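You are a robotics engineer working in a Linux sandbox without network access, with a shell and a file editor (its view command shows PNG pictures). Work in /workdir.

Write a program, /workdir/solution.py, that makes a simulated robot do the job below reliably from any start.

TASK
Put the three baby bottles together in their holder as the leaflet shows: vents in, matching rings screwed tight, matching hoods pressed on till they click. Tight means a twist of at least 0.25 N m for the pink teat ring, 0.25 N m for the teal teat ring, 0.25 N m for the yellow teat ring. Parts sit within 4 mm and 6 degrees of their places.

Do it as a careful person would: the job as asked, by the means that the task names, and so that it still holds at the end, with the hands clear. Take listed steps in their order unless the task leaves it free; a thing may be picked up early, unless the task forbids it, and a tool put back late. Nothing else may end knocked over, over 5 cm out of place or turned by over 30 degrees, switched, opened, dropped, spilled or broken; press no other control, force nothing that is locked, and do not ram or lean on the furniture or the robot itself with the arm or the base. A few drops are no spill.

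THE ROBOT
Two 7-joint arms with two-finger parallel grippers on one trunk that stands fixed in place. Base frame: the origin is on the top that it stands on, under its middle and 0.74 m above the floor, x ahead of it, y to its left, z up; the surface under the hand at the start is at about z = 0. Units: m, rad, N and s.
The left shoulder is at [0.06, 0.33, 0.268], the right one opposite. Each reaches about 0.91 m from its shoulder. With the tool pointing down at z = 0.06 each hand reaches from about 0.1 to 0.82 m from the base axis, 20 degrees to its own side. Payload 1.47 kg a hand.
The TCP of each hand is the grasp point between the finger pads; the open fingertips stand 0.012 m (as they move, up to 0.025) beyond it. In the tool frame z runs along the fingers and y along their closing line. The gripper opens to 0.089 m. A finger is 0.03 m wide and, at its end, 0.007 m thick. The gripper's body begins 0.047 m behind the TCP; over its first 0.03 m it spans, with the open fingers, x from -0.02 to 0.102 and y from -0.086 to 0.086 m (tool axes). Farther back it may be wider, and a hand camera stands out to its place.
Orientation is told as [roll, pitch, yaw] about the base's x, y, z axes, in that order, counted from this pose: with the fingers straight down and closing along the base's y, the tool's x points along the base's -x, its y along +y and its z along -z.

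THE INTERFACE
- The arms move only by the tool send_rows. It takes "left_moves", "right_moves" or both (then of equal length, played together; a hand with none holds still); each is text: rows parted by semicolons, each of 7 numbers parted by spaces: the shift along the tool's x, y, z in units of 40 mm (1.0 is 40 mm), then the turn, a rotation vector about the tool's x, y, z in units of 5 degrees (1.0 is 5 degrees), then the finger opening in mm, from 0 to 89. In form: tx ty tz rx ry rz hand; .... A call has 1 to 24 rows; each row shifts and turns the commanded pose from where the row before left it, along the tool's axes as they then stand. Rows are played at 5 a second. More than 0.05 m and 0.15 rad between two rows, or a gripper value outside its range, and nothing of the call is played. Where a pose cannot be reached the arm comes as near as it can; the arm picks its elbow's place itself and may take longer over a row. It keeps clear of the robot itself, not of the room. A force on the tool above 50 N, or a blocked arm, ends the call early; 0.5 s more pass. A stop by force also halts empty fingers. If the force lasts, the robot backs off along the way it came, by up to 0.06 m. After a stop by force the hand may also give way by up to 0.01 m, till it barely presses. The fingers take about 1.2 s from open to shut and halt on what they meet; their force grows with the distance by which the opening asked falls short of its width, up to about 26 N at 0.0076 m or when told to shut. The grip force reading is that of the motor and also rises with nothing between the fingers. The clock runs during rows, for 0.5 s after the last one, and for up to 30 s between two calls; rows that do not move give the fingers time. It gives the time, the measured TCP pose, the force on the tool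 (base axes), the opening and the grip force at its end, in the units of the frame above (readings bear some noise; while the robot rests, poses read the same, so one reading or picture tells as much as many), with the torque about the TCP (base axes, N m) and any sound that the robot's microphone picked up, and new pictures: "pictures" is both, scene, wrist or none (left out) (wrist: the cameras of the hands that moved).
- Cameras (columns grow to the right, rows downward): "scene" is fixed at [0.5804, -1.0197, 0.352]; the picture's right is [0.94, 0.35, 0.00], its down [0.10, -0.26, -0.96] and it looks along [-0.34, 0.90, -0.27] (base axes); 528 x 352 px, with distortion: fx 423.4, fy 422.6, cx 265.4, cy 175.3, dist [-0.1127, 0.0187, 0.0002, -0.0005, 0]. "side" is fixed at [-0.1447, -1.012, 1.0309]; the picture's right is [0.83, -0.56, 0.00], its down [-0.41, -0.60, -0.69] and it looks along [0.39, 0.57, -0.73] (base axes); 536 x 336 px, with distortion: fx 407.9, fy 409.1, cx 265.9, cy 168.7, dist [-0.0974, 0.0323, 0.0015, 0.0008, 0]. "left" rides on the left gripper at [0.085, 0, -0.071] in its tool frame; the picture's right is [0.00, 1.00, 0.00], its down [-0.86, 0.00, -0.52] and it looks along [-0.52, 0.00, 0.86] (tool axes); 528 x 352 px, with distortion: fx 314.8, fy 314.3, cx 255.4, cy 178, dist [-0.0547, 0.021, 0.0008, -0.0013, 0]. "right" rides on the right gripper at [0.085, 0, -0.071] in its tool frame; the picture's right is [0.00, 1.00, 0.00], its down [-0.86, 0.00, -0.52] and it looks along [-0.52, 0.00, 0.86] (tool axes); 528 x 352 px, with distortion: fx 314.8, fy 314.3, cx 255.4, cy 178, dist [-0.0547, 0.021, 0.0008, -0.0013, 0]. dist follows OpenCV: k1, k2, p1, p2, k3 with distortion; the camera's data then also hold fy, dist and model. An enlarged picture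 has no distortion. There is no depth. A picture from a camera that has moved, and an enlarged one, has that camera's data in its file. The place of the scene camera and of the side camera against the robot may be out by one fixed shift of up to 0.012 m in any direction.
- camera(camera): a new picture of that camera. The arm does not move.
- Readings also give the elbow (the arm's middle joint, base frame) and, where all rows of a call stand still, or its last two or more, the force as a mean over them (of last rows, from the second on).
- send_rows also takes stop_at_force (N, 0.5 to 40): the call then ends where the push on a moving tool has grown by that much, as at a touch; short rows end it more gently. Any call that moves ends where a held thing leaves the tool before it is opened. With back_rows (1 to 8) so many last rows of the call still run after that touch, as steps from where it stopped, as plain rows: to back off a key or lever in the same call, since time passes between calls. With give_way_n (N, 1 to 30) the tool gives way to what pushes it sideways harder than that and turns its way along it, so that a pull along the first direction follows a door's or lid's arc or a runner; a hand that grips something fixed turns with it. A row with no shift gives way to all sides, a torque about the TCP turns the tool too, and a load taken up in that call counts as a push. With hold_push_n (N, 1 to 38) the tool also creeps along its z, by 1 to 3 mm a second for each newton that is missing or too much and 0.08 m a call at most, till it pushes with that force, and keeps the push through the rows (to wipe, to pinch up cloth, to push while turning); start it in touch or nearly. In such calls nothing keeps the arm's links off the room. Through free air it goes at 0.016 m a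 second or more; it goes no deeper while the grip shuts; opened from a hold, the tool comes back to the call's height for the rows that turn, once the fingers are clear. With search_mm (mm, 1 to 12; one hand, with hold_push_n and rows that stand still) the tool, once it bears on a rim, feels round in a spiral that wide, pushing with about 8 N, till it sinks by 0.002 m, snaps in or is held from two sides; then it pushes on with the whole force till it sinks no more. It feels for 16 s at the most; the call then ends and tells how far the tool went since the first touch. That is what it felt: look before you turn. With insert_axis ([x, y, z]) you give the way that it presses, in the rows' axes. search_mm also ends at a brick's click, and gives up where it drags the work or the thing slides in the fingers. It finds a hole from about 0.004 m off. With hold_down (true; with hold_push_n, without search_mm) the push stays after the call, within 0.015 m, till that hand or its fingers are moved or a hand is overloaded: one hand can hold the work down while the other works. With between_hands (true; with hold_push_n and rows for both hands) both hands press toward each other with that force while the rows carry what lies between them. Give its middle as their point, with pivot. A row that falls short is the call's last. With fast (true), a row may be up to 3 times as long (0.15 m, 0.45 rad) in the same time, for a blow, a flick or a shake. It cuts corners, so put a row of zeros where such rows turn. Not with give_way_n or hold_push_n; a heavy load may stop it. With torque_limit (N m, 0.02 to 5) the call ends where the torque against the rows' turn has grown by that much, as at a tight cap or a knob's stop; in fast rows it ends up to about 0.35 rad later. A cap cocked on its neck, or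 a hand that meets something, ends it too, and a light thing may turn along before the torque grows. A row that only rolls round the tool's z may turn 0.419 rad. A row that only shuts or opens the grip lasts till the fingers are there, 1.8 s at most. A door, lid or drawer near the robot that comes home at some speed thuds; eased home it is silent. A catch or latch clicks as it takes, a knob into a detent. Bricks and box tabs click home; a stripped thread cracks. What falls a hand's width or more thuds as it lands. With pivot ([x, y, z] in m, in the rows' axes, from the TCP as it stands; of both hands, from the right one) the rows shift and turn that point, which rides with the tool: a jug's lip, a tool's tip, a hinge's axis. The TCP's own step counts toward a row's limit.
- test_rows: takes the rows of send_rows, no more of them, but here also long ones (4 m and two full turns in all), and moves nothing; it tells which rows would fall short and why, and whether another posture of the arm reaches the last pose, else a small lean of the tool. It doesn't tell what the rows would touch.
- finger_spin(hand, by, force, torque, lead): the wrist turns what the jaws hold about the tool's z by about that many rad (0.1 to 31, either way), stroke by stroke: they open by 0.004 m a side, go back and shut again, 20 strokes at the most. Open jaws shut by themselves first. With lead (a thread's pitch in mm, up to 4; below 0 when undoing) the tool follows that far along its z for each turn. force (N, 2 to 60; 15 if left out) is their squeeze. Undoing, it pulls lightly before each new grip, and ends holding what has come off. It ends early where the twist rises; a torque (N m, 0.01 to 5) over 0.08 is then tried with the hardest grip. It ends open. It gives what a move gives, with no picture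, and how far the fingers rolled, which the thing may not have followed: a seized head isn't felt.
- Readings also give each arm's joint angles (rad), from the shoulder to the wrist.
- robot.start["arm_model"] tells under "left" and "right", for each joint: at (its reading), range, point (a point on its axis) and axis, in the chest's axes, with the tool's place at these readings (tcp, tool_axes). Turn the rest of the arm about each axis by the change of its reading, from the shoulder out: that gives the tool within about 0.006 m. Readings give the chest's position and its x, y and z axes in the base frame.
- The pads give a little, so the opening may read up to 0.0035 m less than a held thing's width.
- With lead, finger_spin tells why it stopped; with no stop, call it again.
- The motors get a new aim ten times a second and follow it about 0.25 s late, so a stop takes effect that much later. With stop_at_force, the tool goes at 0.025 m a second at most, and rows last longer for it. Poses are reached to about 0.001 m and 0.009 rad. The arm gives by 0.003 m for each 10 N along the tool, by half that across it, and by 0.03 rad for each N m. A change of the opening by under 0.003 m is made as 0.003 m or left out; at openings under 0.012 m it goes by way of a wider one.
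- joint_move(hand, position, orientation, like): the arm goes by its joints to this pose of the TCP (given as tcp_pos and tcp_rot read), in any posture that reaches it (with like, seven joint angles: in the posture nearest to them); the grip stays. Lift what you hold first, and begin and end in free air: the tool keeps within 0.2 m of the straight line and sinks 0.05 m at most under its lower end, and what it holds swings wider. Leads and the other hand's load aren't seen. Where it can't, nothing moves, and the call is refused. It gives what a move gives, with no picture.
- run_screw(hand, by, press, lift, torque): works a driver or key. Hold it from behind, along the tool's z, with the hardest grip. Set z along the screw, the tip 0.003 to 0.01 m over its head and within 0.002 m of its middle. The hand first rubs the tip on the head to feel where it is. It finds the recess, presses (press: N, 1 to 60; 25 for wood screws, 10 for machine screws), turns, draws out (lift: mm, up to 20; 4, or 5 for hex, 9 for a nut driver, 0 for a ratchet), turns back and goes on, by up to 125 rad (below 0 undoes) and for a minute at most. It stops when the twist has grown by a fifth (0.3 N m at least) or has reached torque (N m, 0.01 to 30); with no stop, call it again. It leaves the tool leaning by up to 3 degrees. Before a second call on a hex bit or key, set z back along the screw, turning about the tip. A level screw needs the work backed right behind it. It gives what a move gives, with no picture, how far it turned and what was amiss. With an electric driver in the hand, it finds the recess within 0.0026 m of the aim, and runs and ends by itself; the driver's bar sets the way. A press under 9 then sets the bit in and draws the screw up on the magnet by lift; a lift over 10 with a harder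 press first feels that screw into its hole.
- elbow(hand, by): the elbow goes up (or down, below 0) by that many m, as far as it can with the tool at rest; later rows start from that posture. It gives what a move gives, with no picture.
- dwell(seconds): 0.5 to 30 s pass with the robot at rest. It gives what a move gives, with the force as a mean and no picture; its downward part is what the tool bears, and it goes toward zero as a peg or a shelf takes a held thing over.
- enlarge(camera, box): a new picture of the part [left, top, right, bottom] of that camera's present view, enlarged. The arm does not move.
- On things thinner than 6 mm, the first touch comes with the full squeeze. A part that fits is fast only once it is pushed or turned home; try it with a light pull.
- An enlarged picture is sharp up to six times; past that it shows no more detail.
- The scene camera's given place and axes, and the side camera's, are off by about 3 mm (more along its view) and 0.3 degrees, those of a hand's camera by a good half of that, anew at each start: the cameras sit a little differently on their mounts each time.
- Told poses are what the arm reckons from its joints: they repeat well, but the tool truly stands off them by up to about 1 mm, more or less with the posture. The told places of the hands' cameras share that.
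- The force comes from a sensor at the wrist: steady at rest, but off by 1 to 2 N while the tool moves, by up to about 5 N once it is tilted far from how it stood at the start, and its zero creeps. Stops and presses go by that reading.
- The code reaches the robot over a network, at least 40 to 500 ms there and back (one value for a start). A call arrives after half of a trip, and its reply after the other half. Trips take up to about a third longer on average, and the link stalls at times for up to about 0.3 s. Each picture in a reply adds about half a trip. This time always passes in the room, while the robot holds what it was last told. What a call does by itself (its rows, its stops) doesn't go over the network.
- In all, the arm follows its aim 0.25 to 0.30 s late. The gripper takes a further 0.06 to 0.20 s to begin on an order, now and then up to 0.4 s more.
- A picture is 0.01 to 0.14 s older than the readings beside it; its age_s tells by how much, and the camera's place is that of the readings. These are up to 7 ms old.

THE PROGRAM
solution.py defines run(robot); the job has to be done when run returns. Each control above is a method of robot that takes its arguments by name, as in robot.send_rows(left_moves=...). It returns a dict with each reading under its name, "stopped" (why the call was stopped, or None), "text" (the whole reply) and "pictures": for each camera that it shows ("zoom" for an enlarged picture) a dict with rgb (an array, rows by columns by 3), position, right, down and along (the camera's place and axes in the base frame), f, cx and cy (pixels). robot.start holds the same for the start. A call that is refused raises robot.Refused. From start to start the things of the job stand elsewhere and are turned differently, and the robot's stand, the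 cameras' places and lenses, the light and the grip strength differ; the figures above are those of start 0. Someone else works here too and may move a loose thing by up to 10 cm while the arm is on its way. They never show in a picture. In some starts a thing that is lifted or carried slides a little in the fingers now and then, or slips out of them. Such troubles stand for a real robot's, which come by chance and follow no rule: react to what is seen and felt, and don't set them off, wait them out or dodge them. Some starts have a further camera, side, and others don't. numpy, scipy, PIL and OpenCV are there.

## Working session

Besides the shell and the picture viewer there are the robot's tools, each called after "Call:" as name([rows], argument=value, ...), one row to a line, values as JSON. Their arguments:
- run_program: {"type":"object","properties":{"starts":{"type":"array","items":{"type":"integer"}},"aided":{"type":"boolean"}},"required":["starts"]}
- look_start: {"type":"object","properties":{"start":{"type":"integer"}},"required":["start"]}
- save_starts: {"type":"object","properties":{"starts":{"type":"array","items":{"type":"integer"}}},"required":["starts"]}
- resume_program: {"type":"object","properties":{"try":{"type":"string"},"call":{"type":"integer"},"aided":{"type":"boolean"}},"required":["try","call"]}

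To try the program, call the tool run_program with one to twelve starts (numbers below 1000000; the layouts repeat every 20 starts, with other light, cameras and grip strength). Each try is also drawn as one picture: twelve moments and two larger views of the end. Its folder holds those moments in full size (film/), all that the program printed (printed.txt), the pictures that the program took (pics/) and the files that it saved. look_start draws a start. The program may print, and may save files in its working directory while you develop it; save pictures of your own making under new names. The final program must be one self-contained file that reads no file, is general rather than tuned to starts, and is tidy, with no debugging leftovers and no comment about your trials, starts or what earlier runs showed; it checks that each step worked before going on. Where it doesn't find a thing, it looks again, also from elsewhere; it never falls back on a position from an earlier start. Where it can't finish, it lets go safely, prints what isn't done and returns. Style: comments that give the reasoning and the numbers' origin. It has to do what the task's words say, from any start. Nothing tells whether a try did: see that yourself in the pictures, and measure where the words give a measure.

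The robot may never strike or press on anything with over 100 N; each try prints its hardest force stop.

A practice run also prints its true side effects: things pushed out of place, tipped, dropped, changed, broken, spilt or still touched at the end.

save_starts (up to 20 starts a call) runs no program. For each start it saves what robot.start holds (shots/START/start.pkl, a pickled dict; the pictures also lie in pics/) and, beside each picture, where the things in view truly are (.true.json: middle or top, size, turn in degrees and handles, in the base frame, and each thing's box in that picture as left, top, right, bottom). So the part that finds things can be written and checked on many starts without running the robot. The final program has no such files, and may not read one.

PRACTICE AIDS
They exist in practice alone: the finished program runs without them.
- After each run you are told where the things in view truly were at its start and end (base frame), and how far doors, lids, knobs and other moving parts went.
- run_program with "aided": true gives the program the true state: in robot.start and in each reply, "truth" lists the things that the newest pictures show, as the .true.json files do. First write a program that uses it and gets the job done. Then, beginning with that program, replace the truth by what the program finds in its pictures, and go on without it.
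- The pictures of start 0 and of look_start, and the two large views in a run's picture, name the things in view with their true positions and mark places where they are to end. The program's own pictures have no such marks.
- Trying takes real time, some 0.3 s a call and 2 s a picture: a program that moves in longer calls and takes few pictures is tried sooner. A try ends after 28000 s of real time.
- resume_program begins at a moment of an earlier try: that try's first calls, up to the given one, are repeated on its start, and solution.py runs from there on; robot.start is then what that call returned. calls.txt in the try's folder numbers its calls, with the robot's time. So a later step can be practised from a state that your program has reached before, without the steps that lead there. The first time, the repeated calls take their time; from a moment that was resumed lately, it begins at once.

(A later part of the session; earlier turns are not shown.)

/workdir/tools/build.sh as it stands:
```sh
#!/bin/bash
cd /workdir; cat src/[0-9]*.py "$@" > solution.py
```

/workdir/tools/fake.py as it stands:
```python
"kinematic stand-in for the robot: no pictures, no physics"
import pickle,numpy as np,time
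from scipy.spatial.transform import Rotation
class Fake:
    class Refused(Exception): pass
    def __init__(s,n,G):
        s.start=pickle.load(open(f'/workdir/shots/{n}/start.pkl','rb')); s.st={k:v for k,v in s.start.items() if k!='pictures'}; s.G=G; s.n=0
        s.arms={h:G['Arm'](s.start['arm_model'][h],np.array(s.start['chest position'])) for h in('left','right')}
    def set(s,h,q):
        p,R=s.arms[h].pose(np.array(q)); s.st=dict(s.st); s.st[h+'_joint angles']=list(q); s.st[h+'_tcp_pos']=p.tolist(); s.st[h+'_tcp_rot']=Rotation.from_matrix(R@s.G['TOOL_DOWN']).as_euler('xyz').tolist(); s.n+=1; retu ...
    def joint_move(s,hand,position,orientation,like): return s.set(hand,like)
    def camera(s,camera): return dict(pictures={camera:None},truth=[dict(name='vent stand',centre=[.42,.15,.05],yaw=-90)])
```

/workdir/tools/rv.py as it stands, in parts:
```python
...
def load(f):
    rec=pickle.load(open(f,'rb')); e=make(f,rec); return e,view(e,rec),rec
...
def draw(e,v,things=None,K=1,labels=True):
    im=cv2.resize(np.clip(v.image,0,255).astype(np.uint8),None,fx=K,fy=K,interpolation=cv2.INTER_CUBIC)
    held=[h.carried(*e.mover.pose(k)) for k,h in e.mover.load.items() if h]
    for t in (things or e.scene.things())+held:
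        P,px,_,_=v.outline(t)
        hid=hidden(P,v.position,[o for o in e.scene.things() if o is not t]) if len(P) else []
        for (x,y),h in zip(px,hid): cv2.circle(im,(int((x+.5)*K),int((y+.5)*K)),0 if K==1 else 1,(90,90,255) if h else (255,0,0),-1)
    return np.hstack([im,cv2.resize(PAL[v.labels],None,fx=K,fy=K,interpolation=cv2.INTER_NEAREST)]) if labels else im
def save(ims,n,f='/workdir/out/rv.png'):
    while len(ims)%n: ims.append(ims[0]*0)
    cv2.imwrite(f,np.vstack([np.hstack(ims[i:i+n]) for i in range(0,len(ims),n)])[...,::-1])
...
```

Call:
run_program(starts=[1,2,4,5,8,10,11,13,14,15,17,18], aided=true)

```text
start 1: the program ran to its end; ended at 1284 s after 771 calls; force stops 0; side effects: none; picture: runs/031_start1/film.png
truly, at the start (base frame, m): bottle holder middle [0.306, -0.09, 0.016], turned -97.0 degrees; pink bottle middle [0.167, 0.142, 0.059], turned -110.0 degrees; vent tube middle [0.175, 0.468, 0.013], turned 41.0 degrees; teal bottle middle [0.285, 0.113, 0.059], turned -139.0 degrees; vent tube middle [0.33, 0.562, 0.013], turned -1.0 degrees; yellow bottle middle [0.476, 0.141, 0.059], turned 176.0 degrees; vent tube middle [0.482, 0.442, 0.013], turned 47.0 degrees; pink teat ring middle [0.354, -0.439, 0.031], turned -109.0 degrees; pink bottle hood middle [0.137, -0.221, 0.026], turned -135.0 degrees; teal teat ring middle [0.174, -0.036, 0.031], turned -93.0 degrees; teal bottle hood middle [0.452, -0.341, 0.026], turned -85.0 degrees; yellow teat ring middle [0.501, -0.01, 0.031], turned 145.0 degrees; yellow bottle hood middle [0.433, -0.227, 0.026], turned 15.0 degrees; vent stand middle [0.405, 0.396, 0.052], turned -85.0 degrees; leaflet middle [0.675, -0.039, 0.133], turned -86.0 degrees
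truly, at the end (base frame, m): bottle holder middle [0.308, -0.093, 0.016], turned -98.0 degrees; pink bottle middle [0.321, -0.007, 0.067], turned -110.0 degrees; teal bottle middle [0.308, -0.094, 0.067], turned -154.0 degrees; vent tube middle [0.297, -0.178, 0.083], turned -82.0 degrees; yellow bottle middle [0.297, -0.178, 0.067], turned 130.0 degrees; vent tube middle [0.307, -0.093, 0.083], turned -109.0 degrees; pink teat ring middle [0.321, -0.007, 0.143], turned 139.0 degrees; pink bottle hood middle [0.321, -0.007, 0.155], turned -136.0 degrees; teal teat ring middle [0.308, -0.094, 0.143], turned 95.0 degrees; teal bottle hood middle [0.56, -0.054, 0.027], turned 22.0 degrees; yellow teat ring middle [0.297, -0.178, 0.143], turned -73.0 degrees; yellow bottle hood middle [0.297, -0.178, 0.155], turned 29.0 degrees; leaflet middle [0.675, -0.039, 0.133], turned -86.0 degrees
t=1284 cpu=79 calls=772 pics=149 the teal bottle has slipped out. | something has been moved. | the right arm was stopped: stopped (right hand): the held thing left the tool; the commanded pose is now the m | the teal hood has slipped out. | the fingers have missed the teal hood. | the fingers have missed the teal hood. | the teal hood is a little off. | the teal hood is a little off. | the right hand was stopped: stopped in row 3 (right hand): the force on the tool changed by as much as was ask |                                             ^^^^^^^^^^^^^^^^^^^^^^^^^^^^^^^
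RuntimeError: dev limit

start 2: the program ran to its end; ended at 934 s after 611 calls; force stops 0; side effects: none; picture: runs/031_start2/film.png
truly, at the start (base frame, m): bottle holder middle [0.381, -0.191, 0.016], turned -22.0 degrees; pink bottle middle [0.437, -0.048, 0.059], turned -129.0 degrees; vent tube middle [0.44, 0.273, 0.013], turned -81.0 degrees; teal bottle middle [0.397, 0.378, 0.059], turned -96.0 degrees; vent tube middle [0.205, 0.236, 0.013], turned -105.0 degrees; yellow bottle middle [0.296, -0.003, 0.059], turned -80.0 degrees; vent tube middle [0.288, 0.156, 0.013], turned 116.0 degrees; pink teat ring middle [0.221, -0.501, 0.031], turned 19.0 degrees; pink bottle hood middle [0.108, -0.535, 0.026], turned -137.0 degrees; teal teat ring middle [0.272, -0.392, 0.031], turned 72.0 degrees; teal bottle hood middle [0.469, -0.467, 0.026], turned 38.0 degrees; yellow teat ring middle [0.377, -0.436, 0.031], turned -12.0 degrees; yellow bottle hood middle [0.071, -0.224, 0.026], turned -90.0 degrees; vent stand middle [0.464, 0.138, 0.052], turned -101.0 degrees; leaflet middle [0.67, -0.127, 0.133], turned -91.0 degrees
truly, at the end (base frame, m): bottle holder middle [0.381, -0.191, 0.016], turned -22.0 degrees; pink bottle middle [0.302, -0.159, 0.067], turned -144.0 degrees; vent tube middle [0.462, -0.222, 0.083], turned -38.0 degrees; teal bottle middle [0.382, -0.191, 0.067], turned -156.0 degrees; vent tube middle [0.382, -0.19, 0.083], turned -21.0 degrees; yellow bottle middle [0.462, -0.222, 0.067], turned -81.0 degrees; vent tube middle [0.302, -0.159, 0.083], turned -65.0 degrees; pink teat ring middle [0.302, -0.159, 0.143], turned -93.0 degrees; pink bottle hood middle [0.302, -0.159, 0.155], turned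 -33.0 degrees; teal teat ring middle [0.382, -0.191, 0.143], turned -102.0 degrees; teal bottle hood middle [0.382, -0.191, 0.155], turned 67.0 degrees; yellow teat ring middle [0.462, -0.222, 0.143], turned -171.0 degrees; yellow bottle hood middle [0.462, -0.222, 0.155], turned -162.0 degrees
t=934 cpu=50 calls=611 pics=98 All three bottles are put together.

start 4: the program ran to its end; ended at 1252 s after 591 calls; force stops 0; side effects: none; picture: runs/031_start4/film.png
truly, at the start (base frame, m): bottle holder middle [0.241, -0.053, 0.016], turned 166.0 degrees; pink bottle middle [0.128, 0.127, 0.059], turned 69.0 degrees; vent tube middle [0.47, 0.169, 0.015], turned 85.0 degrees; teal bottle middle [0.313, 0.174, 0.059], turned -22.0 degrees; vent tube middle [0.339, 0.357, 0.013], turned 27.0 degrees; yellow bottle middle [0.271, 0.088, 0.059], turned -82.0 degrees; vent tube middle [0.433, -0.084, 0.013], turned 127.0 degrees; pink teat ring middle [0.361, -0.501, 0.031], turned -38.0 degrees; pink bottle hood middle [0.356, -0.378, 0.026], turned 3.0 degrees; teal teat ring middle [0.489, -0.179, 0.031], turned 131.0 degrees; teal bottle hood middle [0.393, -0.267, 0.026], turned 37.0 degrees; yellow teat ring middle [0.189, -0.513, 0.031], turned 14.0 degrees; yellow bottle hood middle [0.27, -0.262, 0.026], turned -44.0 degrees; vent stand middle [0.457, 0.165, 0.052], turned -91.0 degrees; leaflet middle [0.688, -0.113, 0.133], turned -90.0 degrees
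truly, at the end (base frame, m): bottle holder middle [0.241, -0.053, 0.016], turned 166.0 degrees; pink bottle middle [0.324, -0.073, 0.067], turned 69.0 degrees; vent tube middle [0.156, -0.033, 0.084], turned -23.0 degrees; teal bottle middle [0.24, -0.053, 0.067], turned -6.0 degrees; vent tube middle [0.24, -0.053, 0.083], turned -41.0 degrees; yellow bottle middle [0.156, -0.033, 0.067], turned -97.0 degrees; vent tube middle [0.324, -0.073, 0.083], turned -89.0 degrees; pink teat ring middle [0.324, -0.073, 0.143], turned -151.0 degrees; pink bottle hood middle [0.356, -0.378, 0.026], turned 3.0 degrees; teal teat ring middle [0.24, -0.053, 0.143], turned -82.0 degrees; teal bottle hood middle [0.393, -0.267, 0.026], turned 37.0 degrees; yellow teat ring middle [0.156, -0.033, 0.15], turned 104.0 degrees; yellow bottle hood middle [0.27, -0.262, 0.026], turned -44.0 degrees
t=1252 cpu=88 calls=592 pics=151 the blue vent is not where it was. | the teal teat ring has slipped out. | the yellow teat ring can't be reached. | the yellow teat ring can't be reached. | the yellow teat ring can't be reached. | the yellow teat ring can't be reached. | the yellow teat ring can't be reached. | the yellow teat ring can't be reached. | the yellow teat ring can't be reached. |                                             ^^^^^^^^^^^^^^^^^^^^^^^^^^^^^^^
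RuntimeError: dev limit

start 5: the program ran to its end; ended at 1283 s after 680 calls; force stops 0; side effects: none; picture: runs/031_start5/film.png
truly, at the start (base frame, m): bottle holder middle [0.243, -0.146, 0.016], turned -89.0 degrees; pink bottle middle [0.126, -0.07, 0.059], turned -7.0 degrees; vent tube middle [0.394, -0.057, 0.013], turned -34.0 degrees; teal bottle middle [0.329, 0.35, 0.059], turned 161.0 degrees; vent tube middle [0.214, 0.166, 0.013], turned -11.0 degrees; yellow bottle middle [0.031, 0.109, 0.059], turned -173.0 degrees; vent tube middle [0.475, -0.025, 0.013], turned -5.0 degrees; pink teat ring middle [0.088, -0.431, 0.031], turned -138.0 degrees; pink bottle hood middle [0.261, -0.458, 0.026], turned -81.0 degrees; teal teat ring middle [0.438, -0.315, 0.031], turned -55.0 degrees; teal bottle hood middle [0.354, -0.571, 0.026], turned 59.0 degrees; yellow teat ring middle [0.427, -0.42, 0.031], turned -108.0 degrees; yellow bottle hood middle [0.127, -0.208, 0.026], turned -135.0 degrees; leaflet middle [0.625, -0.078, 0.133], turned -85.0 degrees; vent stand middle [0.376, 0.108, 0.052], turned -93.0 degrees
truly, at the end (base frame, m): bottle holder middle [0.243, -0.146, 0.016], turned -89.0 degrees; pink bottle middle [0.242, -0.06, 0.067], turned 8.0 degrees; vent tube middle [0.242, -0.06, 0.083], turned -119.0 degrees; teal bottle middle [0.244, -0.145, 0.067], turned 85.0 degrees; vent tube middle [0.244, -0.145, 0.083], turned -72.0 degrees; yellow bottle middle [0.246, -0.232, 0.067], turned -8.0 degrees; vent tube middle [0.246, -0.232, 0.083], turned -165.0 degrees; pink teat ring middle [0.242, -0.06, 0.143], turned 154.0 degrees; pink bottle hood middle [0.242, -0.06, 0.155], turned 8.0 degrees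; teal teat ring middle [0.244, -0.145, 0.143], turned 161.0 degrees; teal bottle hood middle [0.244, -0.145, 0.155], turned 164.0 degrees; yellow teat ring middle [0.246, -0.232, 0.143], turned 124.0 degrees; yellow bottle hood middle [0.246, -0.232, 0.155], turned 164.0 degrees
t=1283 cpu=70 calls=680 pics=111 All three bottles are put together.

start 8: the program ran to its end; ended at 1072 s after 626 calls; force stops 0; side effects: none; picture: runs/031_start8/film.png
truly, at the start (base frame, m): bottle holder middle [0.311, -0.128, 0.016], turned -90.0 degrees; pink bottle middle [0.268, 0.09, 0.059], turned 7.0 degrees; vent tube middle [0.209, 0.189, 0.013], turned 83.0 degrees; teal bottle middle [0.359, 0.334, 0.059], turned -134.0 degrees; vent tube middle [0.195, 0.076, 0.013], turned -93.0 degrees; yellow bottle middle [0.189, -0.069, 0.059], turned -140.0 degrees; vent tube middle [0.403, -0.051, 0.013], turned 43.0 degrees; pink teat ring middle [0.317, -0.535, 0.031], turned -3.0 degrees; pink bottle hood middle [0.397, -0.366, 0.026], turned -76.0 degrees; teal teat ring middle [0.163, -0.521, 0.031], turned 31.0 degrees; teal bottle hood middle [0.542, -0.409, 0.026], turned -122.0 degrees; yellow teat ring middle [0.286, -0.317, 0.031], turned 6.0 degrees; yellow bottle hood middle [0.164, -0.223, 0.026], turned 10.0 degrees; vent stand middle [0.415, 0.15, 0.052], turned -90.0 degrees; leaflet middle [0.634, -0.051, 0.133], turned -95.0 degrees
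truly, at the end (base frame, m): bottle holder middle [0.312, -0.128, 0.016], turned -90.0 degrees; pink bottle middle [0.312, -0.041, 0.067], turned -8.0 degrees; teal bottle middle [0.312, -0.127, 0.067], turned 166.0 degrees; vent tube middle [0.314, -0.214, 0.083], turned -58.0 degrees; yellow bottle middle [0.313, -0.214, 0.067], turned -125.0 degrees; vent tube middle [0.313, -0.127, 0.083], turned -59.0 degrees; pink teat ring middle [0.312, -0.041, 0.143], turned -101.0 degrees; pink bottle hood middle [0.312, -0.041, 0.155], turned -32.0 degrees; teal teat ring middle [0.312, -0.127, 0.143], turned -52.0 degrees; teal bottle hood middle [0.312, -0.127, 0.155], turned -62.0 degrees; yellow teat ring middle [0.313, -0.214, 0.143], turned 179.0 degrees; yellow bottle hood middle [0.313, -0.214, 0.155], turned 8.0 degrees
t=1072 cpu=46 calls=626 pics=101 All three bottles are put together.

start 10: the program ran to its end; ended at 1387 s after 812 calls; force stops 0; side effects: none; picture: runs/031_start10/film.png
truly, at the start (base frame, m): bottle holder middle [0.307, -0.135, 0.016], turned -92.0 degrees; pink bottle middle [0.161, 0.149, 0.059], turned 28.0 degrees; vent tube middle [0.299, 0.055, 0.013], turned -174.0 degrees; teal bottle middle [0.283, 0.306, 0.059], turned 6.0 degrees; vent tube middle [0.488, -0.034, 0.013], turned -80.0 degrees; yellow bottle middle [0.168, -0.188, 0.059], turned -180.0 degrees; vent tube middle [0.383, 0.012, 0.013], turned 92.0 degrees; pink teat ring middle [0.142, -0.437, 0.031], turned 159.0 degrees; pink bottle hood middle [0.368, -0.367, 0.026], turned 136.0 degrees; teal teat ring middle [0.567, -0.503, 0.031], turned 75.0 degrees; teal bottle hood middle [0.253, -0.481, 0.026], turned -127.0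 degrees; yellow teat ring middle [0.433, -0.226, 0.031], turned 36.0 degrees; yellow bottle hood middle [0.193, -0.267, 0.026], turned -79.0 degrees; vent stand middle [0.416, 0.142, 0.052], turned -92.0 degrees; leaflet middle [0.672, -0.111, 0.133], turned -86.0 degrees
truly, at the end (base frame, m): bottle holder middle [0.307, -0.134, 0.016], turned -92.0 degrees; pink bottle middle [0.31, -0.048, 0.067], turned 103.0 degrees; vent tube middle [0.31, -0.047, 0.083], turned -7.0 degrees; teal bottle middle [0.308, -0.134, 0.067], turned 6.0 degrees; vent tube middle [0.307, -0.134, 0.083], turned -62.0 degrees; yellow bottle middle [0.305, -0.22, 0.067], turned -177.0 degrees; vent tube middle [0.305, -0.22, 0.083], turned -71.0 degrees; pink teat ring middle [0.31, -0.048, 0.143], turned 66.0 degrees; pink bottle hood middle [0.31, -0.048, 0.155], turned -179.0 degrees; teal teat ring middle [0.308, -0.134, 0.143], turned -53.0 degrees; teal bottle hood middle [0.308, -0.134, 0.155], turned -38.0 degrees; yellow teat ring middle [0.305, -0.22, 0.143], turned -150.0 degrees; yellow bottle hood middle [0.305, -0.22, 0.155], turned 110.0 degrees
t=1387 cpu=95 calls=812 pics=171 the pink teat ring is not where it was. | All three bottles are put together.

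start 11: the program ran to its end; ended at 1603 s after 985 calls; force stops 0; side effects: none; picture: runs/031_start11/film.png
truly, at the start (base frame, m): bottle holder middle [0.244, 0.009, 0.016], turned -22.0 degrees; pink bottle middle [0.288, 0.204, 0.059], turned 102.0 degrees; vent tube middle [0.473, 0.395, 0.013], turned -102.0 degrees; teal bottle middle [0.19, 0.385, 0.059], turned -153.0 degrees; vent tube middle [0.452, 0.194, 0.015], turned 112.0 degrees; yellow bottle middle [0.428, -0.014, 0.059], turned -178.0 degrees; vent tube middle [0.205, 0.267, 0.013], turned -29.0 degrees; pink teat ring middle [0.456, -0.452, 0.031], turned 113.0 degrees; pink bottle hood middle [0.392, -0.235, 0.026], turned -83.0 degrees; teal teat ring middle [0.249, -0.216, 0.031], turned -143.0 degrees; teal bottle hood middle [0.264, -0.334, 0.026], turned -142.0 degrees; yellow teat ring middle [0.517, -0.332, 0.031], turned -154.0 degrees; yellow bottle hood middle [0.361, -0.383, 0.026], turned -89.0 degrees; vent stand middle [0.415, 0.25, 0.052], turned -90.0 degrees; leaflet middle [0.659, 0.066, 0.133], turned -94.0 degrees
truly, at the end (base frame, m): bottle holder middle [0.244, 0.009, 0.016], turned -22.0 degrees; pink bottle middle [0.165, 0.04, 0.067], turned 73.0 degrees; vent tube middle [0.325, -0.024, 0.083], turned -141.0 degrees; teal bottle middle [0.245, 0.01, 0.067], turned 131.0 degrees; vent tube middle [0.245, 0.009, 0.083], turned -139.0 degrees; yellow bottle middle [0.325, -0.023, 0.067], turned 166.0 degrees; vent tube middle [0.165, 0.04, 0.083], turned -172.0 degrees; pink teat ring middle [0.165, 0.04, 0.143], turned 53.0 degrees; pink bottle hood middle [0.165, 0.04, 0.155], turned -81.0 degrees; teal teat ring middle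 [0.245, 0.01, 0.143], turned -17.0 degrees; teal bottle hood middle [0.245, 0.01, 0.155], turned -102.0 degrees; yellow teat ring middle [0.325, -0.023, 0.143], turned 47.0 degrees; yellow bottle hood middle [0.325, -0.023, 0.155], turned -73.0 degrees
t=1603 cpu=64 calls=985 pics=147 the pink hood has slipped out. | the teal hood has slipped out. | All three bottles are put together.

start 13: the program ran to its end; ended at 1072 s after 649 calls; force stops 0; side effects: none; picture: runs/031_start13/film.png
truly, at the start (base frame, m): bottle holder middle [0.306, -0.123, 0.016], turned -87.0 degrees; pink bottle middle [0.28, 0.165, 0.059], turned -110.0 degrees; vent tube middle [0.306, 0.086, 0.016], turned 96.0 degrees; teal bottle middle [0.161, 0.25, 0.059], turned -98.0 degrees; vent tube middle [0.497, -0.029, 0.013], turned 15.0 degrees; yellow bottle middle [0.209, 0.065, 0.059], turned 94.0 degrees; vent tube middle [0.413, -0.069, 0.013], turned 139.0 degrees; pink teat ring middle [0.334, -0.477, 0.031], turned -150.0 degrees; pink bottle hood middle [0.444, -0.166, 0.026], turned 162.0 degrees; teal teat ring middle [0.241, -0.514, 0.031], turned -6.0 degrees; teal bottle hood middle [0.501, -0.505, 0.026], turned -60.0 degrees; yellow teat ring middle [0.161, -0.195, 0.031], turned 170.0 degrees; yellow bottle hood middle [0.414, -0.286, 0.026], turned -109.0 degrees; leaflet middle [0.662, -0.233, 0.133], turned -88.0 degrees; vent stand middle [0.379, 0.149, 0.052], turned -90.0 degrees
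truly, at the end (base frame, m): bottle holder middle [0.307, -0.123, 0.016], turned -87.0 degrees; pink bottle middle [0.302, -0.038, 0.067], turned -124.0 degrees; vent tube middle [0.311, -0.208, 0.083], turned -77.0 degrees; teal bottle middle [0.307, -0.122, 0.067], turned -113.0 degrees; vent tube middle [0.307, -0.122, 0.083], turned -47.0 degrees; yellow bottle middle [0.312, -0.208, 0.067], turned 95.0 degrees; vent tube middle [0.303, -0.037, 0.083], turned -138.0 degrees; pink teat ring middle [0.302, -0.038, 0.143], turned 99.0 degrees; pink bottle hood middle [0.302, -0.038, 0.155], turned 160.0 degrees; teal teat ring middle [0.307, -0.122, 0.143], turned -104.0 degrees; teal bottle hood middle [0.307, -0.122, 0.155], turned 14.0 degrees; yellow teat ring middle [0.312, -0.208, 0.143], turned -31.0 degrees; yellow bottle hood middle [0.312, -0.208, 0.155], turned -49.0 degrees
t=1072 cpu=64 calls=649 pics=104 All three bottles are put together.

start 14: the program ran to its end; ended at 268 s after 176 calls; force stops 0; side effects: vent is still touched; picture: runs/031_start14/film.png
truly, at the start (base frame, m): bottle holder middle [0.332, 0.096, 0.016], turned -89.0 degrees; pink bottle middle [0.266, 0.339, 0.059], turned -55.0 degrees; vent tube middle [0.466, 0.358, 0.013], turned 138.0 degrees; teal bottle middle [0.236, 0.484, 0.059], turned 162.0 degrees; vent tube middle [0.431, 0.517, 0.013], turned 91.0 degrees; yellow bottle middle [0.483, 0.221, 0.059], turned -149.0 degrees; vent tube middle [0.229, 0.132, 0.013], turned -128.0 degrees; pink teat ring middle [0.261, -0.321, 0.031], turned -140.0 degrees; pink bottle hood middle [0.29, -0.088, 0.026], turned -83.0 degrees; teal teat ring middle [0.093, -0.187, 0.031],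 turned -40.0 degrees; teal bottle hood middle [0.435, -0.333, 0.026], turned -72.0 degrees; yellow teat ring middle [0.261, -0.19, 0.031], turned -3.0 degrees; yellow bottle hood middle [0.456, 0.023, 0.026], turned 145.0 degrees; vent stand middle [0.382, 0.394, 0.052], turned -89.0 degrees; leaflet middle [0.674, 0.131, 0.133], turned -87.0 degrees
truly, at the end (base frame, m): bottle holder middle [0.332, 0.096, 0.016], turned -89.0 degrees; pink bottle middle [0.33, 0.182, 0.067], turned -86.0 degrees; vent tube middle [0.466, 0.358, 0.013], turned 138.0 degrees; teal bottle middle [0.331, 0.095, 0.067], turned 72.0 degrees; vent tube middle [0.431, 0.517, 0.013], turned 91.0 degrees; yellow bottle middle [0.331, 0.01, 0.067], turned -179.0 degrees; vent tube middle [0.361, 0.001, 0.121], turned -93.0 degrees; pink teat ring middle [0.261, -0.321, 0.031], turned -140.0 degrees; pink bottle hood middle [0.29, -0.088, 0.026], turned -83.0 degrees; teal teat ring middle [0.093, -0.187, 0.031], turned -40.0 degrees; teal bottle hood middle [0.435, -0.333, 0.026], turned -72.0 degrees; yellow teat ring middle [0.261, -0.19, 0.031], turned -3.0 degrees; yellow bottle hood middle [0.456, 0.023, 0.026], turned 145.0 degrees; leaflet middle [0.674, 0.131, 0.133], turned -87.0 degrees; vent stand middle [0.382, 0.394, 0.052], turned -89.0 degrees
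t=268 cpu=22 calls=177 pics=46 the blue vent is a little off. | the blue vent does not go down. | the blue vent does not go down. | the blue vent does not go down. | the blue vent does not go down. | the blue vent does not go down. | the blue vent does not go down. | the blue vent does not go down. | the blue vent does not go down. |                                             ^^^^^^^^^^^^^^^^^^^^^^^^^^^^^^^
RuntimeError: dev limit

start 15: the program ran to its end; ended at 1242 s after 705 calls; force stops 0; side effects: none; picture: runs/031_start15/film.png
truly, at the start (base frame, m): bottle holder middle [0.134, -0.037, 0.016], turned 84.0 degrees; pink bottle middle [0.205, 0.344, 0.059], turned 56.0 degrees; vent tube middle [0.341, 0.334, 0.013], turned -38.0 degrees; teal bottle middle [0.139, 0.225, 0.059], turned 168.0 degrees; vent tube middle [0.358, -0.007, 0.013], turned -36.0 degrees; yellow bottle middle [0.273, -0.077, 0.059], turned 96.0 degrees; vent tube middle [0.284, -0.156, 0.013], turned 94.0 degrees; pink teat ring middle [0.28, -0.559, 0.031], turned 25.0 degrees; pink bottle hood middle [0.175, -0.578, 0.026], turned -39.0 degrees; teal teat ring middle [0.22, -0.291, 0.031], turned -162.0 degrees; teal bottle hood middle [0.477, -0.512, 0.026], turned 115.0 degrees; yellow teat ring middle [0.168, -0.469, 0.031], turned -148.0 degrees; yellow bottle hood middle [0.35, -0.377, 0.026], turned 173.0 degrees; leaflet middle [0.563, -0.094, 0.133], turned -85.0 degrees; vent stand middle [0.349, 0.185, 0.052], turned -100.0 degrees
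truly, at the end (base frame, m): bottle holder middle [0.134, -0.037, 0.016], turned 84.0 degrees; pink bottle middle [0.126, -0.122, 0.067], turned 31.0 degrees; vent tube middle [0.296, 0.254, 0.013], turned -26.0 degrees; teal bottle middle [0.135, -0.036, 0.067], turned -107.0 degrees; vent tube middle [0.134, -0.036, 0.083], turned -108.0 degrees; yellow bottle middle [0.144, 0.049, 0.067], turned 51.0 degrees; vent tube middle [0.126, -0.122, 0.083], turned -97.0 degrees; pink teat ring middle [0.126, -0.122, 0.143], turned -41.0 degrees; pink bottle hood middle [0.126, -0.122, 0.155], turned 103.0 degrees; teal teat ring middle [0.135, -0.036, 0.143], turned 30.0 degrees; teal bottle hood middle [0.135, -0.036, 0.155], turned -140.0 degrees; yellow teat ring middle [0.168, -0.469, 0.031], turned -148.0 degrees; yellow bottle hood middle [0.35, -0.377, 0.026], turned 173.0 degrees
t=1242 cpu=100 calls=705 pics=169 the blue vent is a little off. | the blue vent can't be reached. | the blue vent can't be reached. | the blue vent can't be reached. | the teal teat ring is not where it was. | Not done: yellow: vent in, teat ring screwed tight, hood clicked on.

start 17: the program ran to its end; ended at 1022 s after 643 calls; force stops 0; side effects: none; picture: runs/031_start17/film.png
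truly, at the start (base frame, m): bottle holder middle [0.341, -0.014, 0.016], turned 99.0 degrees; pink bottle middle [0.267, 0.331, 0.059], turned 38.0 degrees; vent tube middle [0.118, 0.453, 0.013], turned -143.0 degrees; teal bottle middle [0.178, 0.419, 0.059], turned -90.0 degrees; vent tube middle [0.396, 0.489, 0.013], turned -40.0 degrees; yellow bottle middle [0.209, 0.13, 0.059], turned -133.0 degrees; vent tube middle [0.462, -0.024, 0.013], turned 88.0 degrees; pink teat ring middle [0.329, -0.328, 0.031], turned -129.0 degrees; pink bottle hood middle [0.169, 0.01, 0.026], turned -26.0 degrees; teal teat ring middle [0.304, -0.216, 0.031], turned -5.0 degrees; teal bottle hood middle [0.373, -0.467, 0.026], turned -68.0 degrees; yellow teat ring middle [0.437, -0.209, 0.031], turned 143.0 degrees; yellow bottle hood middle [0.49, 0.052, 0.026], turned 153.0 degrees; vent stand middle [0.415, 0.3, 0.052], turned -90.0 degrees; leaflet middle [0.658, 0.014, 0.133], turned -92.0 degrees
truly, at the end (base frame, m): bottle holder middle [0.342, -0.014, 0.016], turned 99.0 degrees; pink bottle middle [0.355, -0.1, 0.067], turned -18.0 degrees; vent tube middle [0.33, 0.071, 0.083], turned -138.0 degrees; teal bottle middle [0.342, -0.013, 0.067], turned 180.0 degrees; vent tube middle [0.342, -0.013, 0.083], turned 99.0 degrees; yellow bottle middle [0.33, 0.071, 0.067], turned -134.0 degrees; vent tube middle [0.355, -0.1, 0.083], turned -52.0 degrees; pink teat ring middle [0.355, -0.1, 0.143], turned 88.0 degrees; pink bottle hood middle [0.355, -0.1, 0.155], turned -26.0 degrees; teal teat ring middle [0.342, -0.013, 0.143], turned 175.0 degrees; teal bottle hood middle [0.342, -0.013, 0.155], turned 7.0 degrees; yellow teat ring middle [0.33, 0.071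, 0.143], turned -33.0 degrees; yellow bottle hood middle [0.33, 0.071, 0.155], turned 138.0 degrees
t=1022 cpu=48 calls=643 pics=100 All three bottles are put together.

start 18: the program ran to its end; ended at 1095 s after 610 calls; force stops 0; side effects: none; picture: runs/031_start18/film.png
truly, at the start (base frame, m): bottle holder middle [0.209, -0.065, 0.016], turned 55.0 degrees; pink bottle middle [0.268, 0.286, 0.059], turned -79.0 degrees; vent tube middle [0.417, 0.085, 0.013], turned -97.0 degrees; teal bottle middle [0.22, 0.406, 0.059], turned 146.0 degrees; vent tube middle [0.511, 0.003, 0.013], turned -58.0 degrees; yellow bottle middle [0.438, 0.439, 0.059], turned 41.0 degrees; vent tube middle [0.283, 0.171, 0.013], turned -128.0 degrees; pink teat ring middle [0.308, -0.317, 0.031], turned -17.0 degrees; pink bottle hood middle [0.195, -0.264, 0.026], turned 136.0 degrees; teal teat ring middle [0.404, -0.142, 0.031], turned 167.0 degrees; teal bottle hood middle [0.474, -0.483, 0.026], turned 83.0 degrees; yellow teat ring middle [0.578, -0.283, 0.031], turned -56.0 degrees; yellow bottle hood middle [0.446, -0.271, 0.026], turned -6.0 degrees; vent stand middle [0.415, 0.25, 0.052], turned -90.0 degrees; leaflet middle [0.669, 0.016, 0.133], turned -92.0 degrees
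truly, at the end (base frame, m): bottle holder middle [0.209, -0.065, 0.016], turned 55.0 degrees; pink bottle middle [0.161, -0.135, 0.067], turned -49.0 degrees; vent tube middle [0.161, -0.135, 0.083], turned -3.0 degrees; teal bottle middle [0.21, -0.065, 0.067], turned 26.0 degrees; vent tube middle [0.258, 0.006, 0.083], turned -142.0 degrees; yellow bottle middle [0.259, 0.006, 0.067], turned -48.0 degrees; vent tube middle [0.211, -0.065, 0.083], turned -87.0 degrees; pink teat ring middle [0.161, -0.135, 0.143], turned 64.0 degrees; pink bottle hood middle [0.161, -0.135, 0.155], turned 151.0 degrees; teal teat ring middle [0.21, -0.065, 0.143], turned -52.0 degrees; teal bottle hood middle [0.21, -0.065, 0.155], turned 157.0 degrees; yellow teat ring middle [0.259, 0.006, 0.143], turned 161.0 degrees; yellow bottle hood middle [0.259, 0.006, 0.155], turned 40.0 degrees
t=1095 cpu=52 calls=610 pics=98 All three bottles are put together.
```

```bash
cd /workdir; tools/build.sh; grep -B14 -A12 -m1 "vent is a little off" runs/031_start14/log.txt | cut -c1-200; echo; grep -v "    rows" runs/031_start1/log.txt | sed -n '/teal hood has slipped/,$p' | cut -c1-190 | grep -v "  at \|  err" | head -40
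```

```text
 159.5    18 #97    look 16 blue vent moved [ 0.8  0.5 -0.1] ev 0.95/0.98 edge 91/91 err [ 0.9  0.1 -0.2] tilt 79/79
 159.5    18 #98     rows r 3  [0.1731, 0.1516, 0.0986] F [-0.4, 0.3, 0.2] Tz -0.01 op 0.062  
 161.2    18 #99    look 17 blue vent moved [-0.1  0.2  0.1] ev 0.92/0.94 edge 111/111 err [ 0.8  0.2 -0.1] tilt 79/79
 161.2    18 #100     rows r 1  [0.1751, 0.1512, 0.0944] F [-0.6, 0.4, 0.2] Tz -0.02 op 0.062  
 162.3    18 #101     rows r 3 {'stop_at_force': 5} [0.1898, 0.159, 0.0368] F [-0.4, 0.2, 0.0] Tz 0.0 op 0.062  
 165.3    18 #102     rows r 1  [0.1896, 0.1587, 0.0366] F [-0.5, 0.2, 0.1] Tz 0.0 op 0.0404  
 167.4    18 #103     rows r 6  [0.1893, 0.1588, 0.1808] F [-0.4, 0.0, 0.2] Tz 0.0 op 0.0404  
 169.5    18 #103 put right blue vent lean 72 cost 1.8 at [0.342  0.1749 0.1508] pink
 176.6    18 #109     rows r 1  [0.3418, 0.1749, 0.2951] F [-0.5, 0.2, 0.2] Tz -0.01 op 0.0404  
 177.4    18 #110    load blue vent moved [-0.6  0.6  0.9] 0.6 deg sup 0.60 err [-0.2  1.  -0.3] tilt 1/1
 177.4    18 #110    look 18 pink bottle moved [0. 0. 0.] ev 0.00/0.00 edge 0/0 err [-1.1 -0.3  0. ] tilt 0/0
 177.4    18 #111     rows r 2  [0.3418, 0.1744, 0.257] F [-0.6, 0.3, 0.4] Tz 0.0 op 0.0404  
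 178.7    18 #112    load blue vent moved [-5.9  0.1  6.8] 37.4 deg sup 0.70 err [-28.7  17.1   1.7] tilt 37/0
 178.7    18 #112    look 19 pink bottle moved [0. 0. 0.] ev 0.00/0.00 edge 0/0 err [-1.1 -0.3  0. ] tilt 0/0
 178.7    18 #112 PRINT Trouble: the blue vent is a little off.
 178.7    18 #112    at Replan ['step', 'deliver', 'g', 'put', 'corrected']
 178.7    18 #113     rows r 2  [0.342, 0.175, 0.2951] F [-0.7, 0.3, -0.2] Tz -0.02 op 0.0404  
 180.0    19 #113 put right blue vent lean 72 cost 0.5 at [0.337  0.1792 0.1566] pink
 181.7    19 #115     rows r 1  [0.3369, 0.1792, 0.3009] F [-0.5, 0.2, 0.0] Tz 0.0 op 0.0404  
 182.6    19 #116    load blue vent moved [-0.5  0.2  0.3] 0.2 deg sup 0.69 err [-26.1   8.  -19.5] tilt 0/37
 182.6    19 #116    look 20 pink bottle moved [0. 0. 0.] ev 0.02/0.55 edge 10/21 err [-1.1 -0.3  0. ] tilt 0/0
 182.6    19 #117     rows r 2  [0.3367, 0.1794, 0.2632] F [-0.5, 0.2, 0.2] Tz 0.01 op 0.0404  
 184.1    19 #118    load blue vent moved [-0.1 -0.   0. ] 0.4 deg sup 0.69 err [-26.    8.1 -19.3] tilt 0/37
 184.1    19 #118    look 21 pink bottle moved [0. 0. 0.] ev 0.03/0.63 edge 8/25 err [-1.1 -0.3  0. ] tilt 0/0
 184.1    19 #119     rows r 1  [0.3369, 0.1793, 0.2629] F [-0.7, 0.1, 0.0] Tz 0.0 op 0.0404  
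 185.2    19 #120     rows r 5 {'stop_at_force': 3} [0.3381, 0.1785, 0.1708] F [-0.1, -0.1, 0.9] Tz 0.0 op 0.0404 stopped in row 5 (right hand): the force on the tool changed by as much as was asked; 
 189.9    19 #120 PRINT Trouble: the blue vent does not go down.

 988.4    48 #608 PRINT Trouble: the teal hood has slipped out.
 988.4    48 #608 survey
1032.1    51 #630   surveyed 10 unseen [] {'pink': 4, 'teal': 3, 'yellow': 3} ['yellow', 'teal', 'pink']
1032.1    53 #630 pick right teal hood lean -60 cost 0.7 at [ 0.5428 -0.043   0.0315] 
1050.0    53 #635 approach right teal hood lean -60 cost 0.7 at [ 0.5428 -0.043   0.0315]
1050.8    53 #637    look 74 teal hood moved [ 0.2 -3.7 -0.2] ev 0.71/0.69 edge 59/89 err [-5.   7.1  1.2] tilt 88/112
1052.4    53 #639    look 75 teal hood moved [ 1.  -1.7 -1.8] ev 0.73/0.70 edge 84/129 err [-4.   5.4 -0.5] tilt 90/112
1058.6    53 #642 PRINT Trouble: the fingers have missed the teal hood.
1063.5    53 #645 survey
1109.0    56 #668   surveyed 10 unseen [] {'pink': 4, 'teal': 3, 'yellow': 3} ['yellow', 'teal', 'pink']
1109.0    58 #668 pick right teal hood lean -60 cost 0.8 at [ 0.5476 -0.0473  0.0282] 
1125.8    58 #673 approach right teal hood lean -60 cost 0.8 at [ 0.5476 -0.0473  0.0282]
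1126.7    58 #675    look 76 teal hood moved [0.3 1.5 1.8] ev 0.70/0.69 edge 56/88 err [-5.   6.7  0. ] tilt 88/112
1128.3    58 #677    look 77 teal hood moved [ 0.2 -1.4 -1.8] ev 0.75/0.72 edge 83/129 err [-4.8  5.3 -1.8] tilt 86/112
1134.9    58 #680 PRINT Trouble: the fingers have missed the teal hood.
1139.4    58 #683 survey
1185.5    61 #706   surveyed 10 unseen [] {'pink': 4, 'teal': 3, 'yellow': 3} ['yellow', 'teal', 'pink']
1185.5    62 #706 pick left teal hood lean 72 cost 0.7 at [ 0.5515 -0.0478  0.029 ] 
1192.6    62 #708 approach left teal hood lean 72 cost 0.7 at [ 0.5515 -0.0478  0.029 ]
1193.4    62 #710    look 78 teal hood moved [ 1.6 -0.6 -4.6] ev 0.69/0.62 edge 53/97 err [-2.4  7.4 -8.2] tilt 88/110
1193.4    62 #710 PRINT Trouble: the teal hood is a little off.
1194.5    63 #711 pick right teal hood lean 87 cost 1.5 at [ 0.5551 -0.0487  0.0272] 
1204.3    63 #716 approach right teal hood lean 87 cost 1.5 at [ 0.5551 -0.0487  0.0272]
1205.9    63 #718    look 79 teal hood moved [ 0.7  1.9 -1.2] ev 0.56/0.51 edge 62/95 err [-1.7  9.3 -9.3] tilt 94/110
1205.9    63 #718 PRINT Trouble: the teal hood is a little off.
1207.0    73 #719 pick right yellow hood lean -15 cost 0.4 at [ 0.4363 -0.2263  0.0284] 
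1223.4    73 #722 approach right yellow hood lean -15 cost 0.4 at [ 0.4363 -0.2263  0.0284]
1224.2    73 #724    look 80 yellow hood moved [ 0.4  0.8 -0. ] ev 0.71/0.77 edge 90/95 err [ 0.6  0.2 -0.4] tilt 0/0
1225.7    73 #726    look 81 yellow hood moved [ 0.5  0.  -0.2] ev 0.80/0.84 edge 127/128 err [ 1.2  0.2 -0.6] tilt 0/0
1233.7    73 #730 put right yellow hood lean -15 cost 0.6 at [ 0.2999 -0.1766  0.1585] yellow
1236.2    73 #733    load yellow hood moved [-0.3  0.3  1.2] 1.7 deg sup 0.73 err [ 1.2  1.2 -0.7] tilt 1/0
1236.2    73 #733    look 82 yellow teat ring moved [0.1 0.4 0. ] ev 0.90/0.93 edge 142/163 err [1.3 0.7 0.8] tilt 0/0
1237.5    74 #735    load yellow hood moved [ 0.1  0.1 -0.4] 1.1 deg sup 0.58 err [ 1.6  0.6 -0.1] tilt 1/1
1237.5    74 #735    look 83 yellow teat ring moved [ 0.2 -0.   0. ] ev 0.55/0.86 edge 109/118 err [1.5 0.7 0.8] tilt 0/0
1244.4    74 #741    look 84 yellow hood moved [0. 0. 0.] ev 0.81/0.67 edge 80/110 err [ 0.6  0.7 -0.3] tilt 0/0
1244.4    75 #741 click yellow hood
1249.4    75 #743 approach right yellow hood lean 15 cost 0.8 at [ 0.3006 -0.1759  0.2135]
1250.2    75 #745    look 85 yellow hood moved [ 0.2 -0.3  0. ] ev 0.86/0.76 edge 66/77 err [ 0.8  0.5 -0.3] tilt 0/0
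1251.4    75 #747    look 86 yellow hood moved [-0.4  0.1  0. ] ev 0.86/0.76 edge 72/80 err [ 0.4  0.6 -0.3] tilt 0/0
1269.1    79 #763 pick right teal hood lean 110 cost 2.5 at [ 0.5588 -0.0478  0.0293] 
```

```bash
cd /workdir && grep -c OK out/pl_a.txt out/pl_b.txt; grep -h FAIL out/pl_a.txt out/pl_b.txt | sed -E 's/ [bvth]:[LR]-?[0-9]+\/[0-9.]+ >[LR]-?[0-9]+\/[0-9.]+//g; s/ S2.00//g' | awk '{o="";for(i=1;i<=NF;i++){o=o" "$i}; print substr(o,1,230)}'
```

```text
out/pl_a.txt:55
out/pl_b.txt:26
 17 FAIL 217s [ 0.23 -0.12] -95 v:L-110/0.9 >TABLEL-110/0.9 S0.50 !there is no room to screw the ring on. !there is no room to screw the ring on. !there is no room to screw the ring on. !there is no room to screw the ring on. !the
 51 FAIL 396s [0.19 0.08] 101 !there is no room to screw the ring on. !there is no room to screw the ring on. !there is no room to screw the ring on. !there is no room to screw the ring on. !there is no room to screw the ring on. 
 53 FAIL 355s [ 0.21 -0.09] 47 !there is no room to screw the ring on. !there is no room to screw the ring on. !there is no room to screw the ring on. !there is no room to screw the ring on. !there is no room to screw the ring on.
 102 FAIL 26s [0.22 0.07] 153 b:R0/0.2 DROP180[0.32 0.11] ROOM(yellow bottle) v:R-72/0.1 >TABLER-72/0.5 ROOM(yellow bottle) v:R72/0.6 >TABLER72/0.1 ROOM(yellow bottle) !the yellow bottle can't be reached. ROOM(yellow bottle) !the 
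 103 FAIL 160s [ 0.24 -0.14] 90 v:L-40/0.7 DROP79[ 0.35 -0.14] !there is no room to screw the ring on. !there is no room to screw the ring on. !there is no room to screw the ring on. !there is no room to screw the ring on. !there 
 108 FAIL 278s [ 0.22 -0.12] 89 !there is no room to screw the ring on. !there is no room to screw the ring on. !there is no room to screw the ring on. !there is no room to screw the ring on. !there is no room to screw the ring on
 110 FAIL 38s [ 0.26 -0.12] -155 b:L-15/0.2 DROP0[0.34 0.13] b:L0/0.1 DROP90[0.52 0.3 ] t:R0/0.1 DROP0[ 0.51 -0.32] t:R0/0.1 DROP119[ 0.2 -0.05] t:R110/1.3 DROP119[ 0.13 -0.09] ROOM(yellow teat ring) !the yellow teat ring can't be
 111 FAIL 160s [ 0.32 -0.17] -93 v:L-50/0.9 DROP79[0.21 0.15] v:R-50/1.2 DROP180[0.25 0.1 ] v:L-50/1.2 DROP180[ 0.2 -0.03] ROOM(blue vent) h:L-15/0.3 >TABLEL-15/0.2 ROOM(blue vent) t:R30/0.6 >TABLER30/0.9 ROOM(blue vent) !the blue
 112 FAIL 33s [0.26 0.06] -139 b:L-15/0.5 DROP0[0.37 0.19] b:L0/0.3 DROP0[0.19 0.36] b:L-30/0.5 DROP90[0.12 0.15] b:L-50/1.9 DROP180[0.23 0.15] ROOM(teal bottle) v:L-87/1.8 >TABLEL-87/0.3 ROOM(teal bottle) !the teal bottle can't b
 114 FAIL 52s [0.31 0.01] -23 v:L-60/0.7 DROP180[0.33 0.1 ] ROOM(blue vent) !the blue vent can't be reached. ROOM(blue vent) !the blue vent can't be reached. ROOM(blue vent) !the blue vent can't be reached. ROOM(blue vent) !the bl
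 116 FAIL 47s [ 0.21 -0.14] 158 b:L-15/0.2 DROP180[0.08 0.19] b:R-110/2.3 >TABLER-110/0.5 v:L72/0.1 DROP79[ 0.28 -0.02] v:L-40/0.7 DROP180[0.41 0.18] ROOM(blue vent) !the blue vent can't be reached. ROOM(blue vent) !the blue vent 
 118 FAIL 39s [ 0.19 -0.01] -88 v:L-60/0.4 DROP180[0.2 0.2] ROOM(blue vent) !the blue vent can't be reached. ROOM(blue vent) !the blue vent can't be reached. ROOM(blue vent) !the blue vent can't be reached. ROOM(blue vent) !the bl
 120 FAIL 47s [0.3 0. ] 16 v:L-40/0.7 DROP180[0.47 0.2 ] ROOM(blue vent) !the blue vent can't be reached. ROOM(blue vent) !the blue vent can't be reached. ROOM(blue vent) !the blue vent can't be reached. ROOM(blue vent) !the blue 
 121 FAIL 36s [0.33 0.04] -29 b:L-15/0.6 DROP180[0.21 0.23] ROOM(teal bottle) !the teal bottle can't be reached. ROOM(teal bottle) !the teal bottle can't be reached. ROOM(teal bottle) !the teal bottle can't be reached. ROOM(teal b
 123 FAIL 123s [ 0.26 -0.11] -103 b:L-15/0.4 DROP180[ 0.15 -0.15] b:R-110/2.8 >TABLER-110/0.3 v:L-72/0.4 DROP180[0.5 0.37] v:L-72/1.6 DROP180[0.26 0.21] ROOM(blue vent) !the blue vent can't be reached. ROOM(blue vent) !the blue ve
 124 FAIL 56s [ 0.22 -0.14] -87 v:R-50/0.6 DROP180[ 0.33 -0.17] ROOM(blue vent) t:L0/0.2 >TABLEL0/0.1 ROOM(blue vent) !the blue vent can't be reached. ROOM(blue vent) !the blue vent can't be reached. ROOM(blue vent) !the blue vent
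 127 FAIL 42s [ 0.24 -0.07] -148 v:R-72/0.2 DROP180[0.16 0.07] ROOM(blue vent) !the blue vent can't be reached. ROOM(blue vent) !the blue vent can't be reached. ROOM(blue vent) !the blue vent can't be reached. ROOM(blue vent) !the
 129 FAIL 43s [0.18 0.04] -93 v:L-40/1.2 DROP180[0.27 0.22] ROOM(blue vent) !the blue vent can't be reached. ROOM(blue vent) !the blue vent can't be reached. ROOM(blue vent) !the blue vent can't be reached. ROOM(blue vent) !the bl
 130 FAIL 26s [0.24 0.06] -89 b:L-15/0.3 DROP0[0.33 0.07] v:L-40/0.7 DROP79[0.35 0.42] v:L-40/0.8 DROP79[0.19 0.47] ROOM(teal teat ring) h:L0/0.2 >TABLEL0/0.0 ROOM(teal teat ring) !the teal teat ring can't be reached. ROOM(teal te
 131 FAIL 276s [ 0.17 -0.17] 141 !there is no room to screw the ring on. !there is no room to screw the ring on. !there is no room to screw the ring on. !there is no room to screw the ring on. !there is no room to screw the ring o
 132 FAIL 37s [ 0.24 -0.02] -95 b:L0/0.1 DROP0[ 0.34 -0.04] b:L0/0.0 DROP180[0.4 0.04] b:L-110/2.0 >TABLEL-110/0.3 b:L-60/0.7 DROP90[ 0.38 -0.07] b:L-60/1.7 DROP180[ 0.12 -0.09] ROOM(teal bottle) h:R30/1.8 >TABLER30/1.5 ROOM(teal 
 134 FAIL 280s [0.15 0.03] 97 ROOM(teal teat ring) !the teal teat ring can't be reached. ROOM(teal teat ring) !the teal teat ring can't be reached. ROOM(teal teat ring) !the teal teat ring can't be reached. ROOM(teal teat ring) !t
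 140 FAIL 34s [0.16 0.05] -80 S1.25 ROOM(teal teat ring) !the teal teat ring can't be reached. ROOM(teal teat ring) !the teal teat ring can't be reached. ROOM(teal teat ring) !the teal teat ring can't be reached. ROOM(teal teat ri
 142 FAIL 37s [0.18 0.01] 116 v:L-40/0.7 DROP180[0.2 0.13] ROOM(blue vent) t:L0/0.1 >TABLEL0/0.0 ROOM(blue vent) !the blue vent can't be reached. ROOM(blue vent) !the blue vent can't be reached. ROOM(blue vent) !the blue vent can'
 146 FAIL 73s [ 0.22 -0.16] 94 b:L-30/0.5 DROP180[0.22 0.21] b:L-110/3.0 DROP0[ 0.2 -0. ] b:R15/0.4 DROP180[ 0.14 -0.02] ROOM(pink bottle) v:L-87/1.0 DROP180[0.04 0.09] ROOM(pink bottle) !the pink bottle can't be reached. ROOM(pin
 147 FAIL 46s [0.13 0.06] -89 v:L-60/0.8 DROP180[0.39 0.49] ROOM(blue vent) !the blue vent can't be reached. ROOM(blue vent) !the blue vent can't be reached. ROOM(blue vent) !the blue vent can't be reached. ROOM(blue vent) !the bl
 149 FAIL 68s [ 0.32 -0.04] 95 b:L-15/0.5 DROP180[0.18 0.13] b:R-110/2.8 >TABLER-110/1.3 v:R-72/0.1 DROP180[0.23 0.13] v:L-50/0.6 DROP79[ 0.23 -0.05] PUSHL87/1.2 ROOM(blue vent) !the blue vent can't be reached. ROOM(blue vent) !th
```

```bash
cd /workdir && cat > /tmp/v.py <<'EOF'
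import sys; sys.path.insert(0,'/workdir/tools')
from rv import *
save([draw(*load(f)[:2],labels=False) for f in ['runs/031_start14/v018.pkl','runs/031_start14/v019.pkl','runs/031_start14/v020.pkl','runs/031_start1/v074.pkl','runs/031_start1/v075.pkl','runs/031_start1/v078.pkl']],3)
EOF
OMP_NUM_THREADS=1 python /tmp/v.py; grep -h "put .*blue vent lean.*[a-z]$" runs/03[01]_start*/log.txt | awk '{print $9}' | sort -n | uniq -c | tr '\n' ' '
```

```text
      2 -87       9 -72      16 -60      11 -50       9 -40       1 -30       1 -15      12 72 
```

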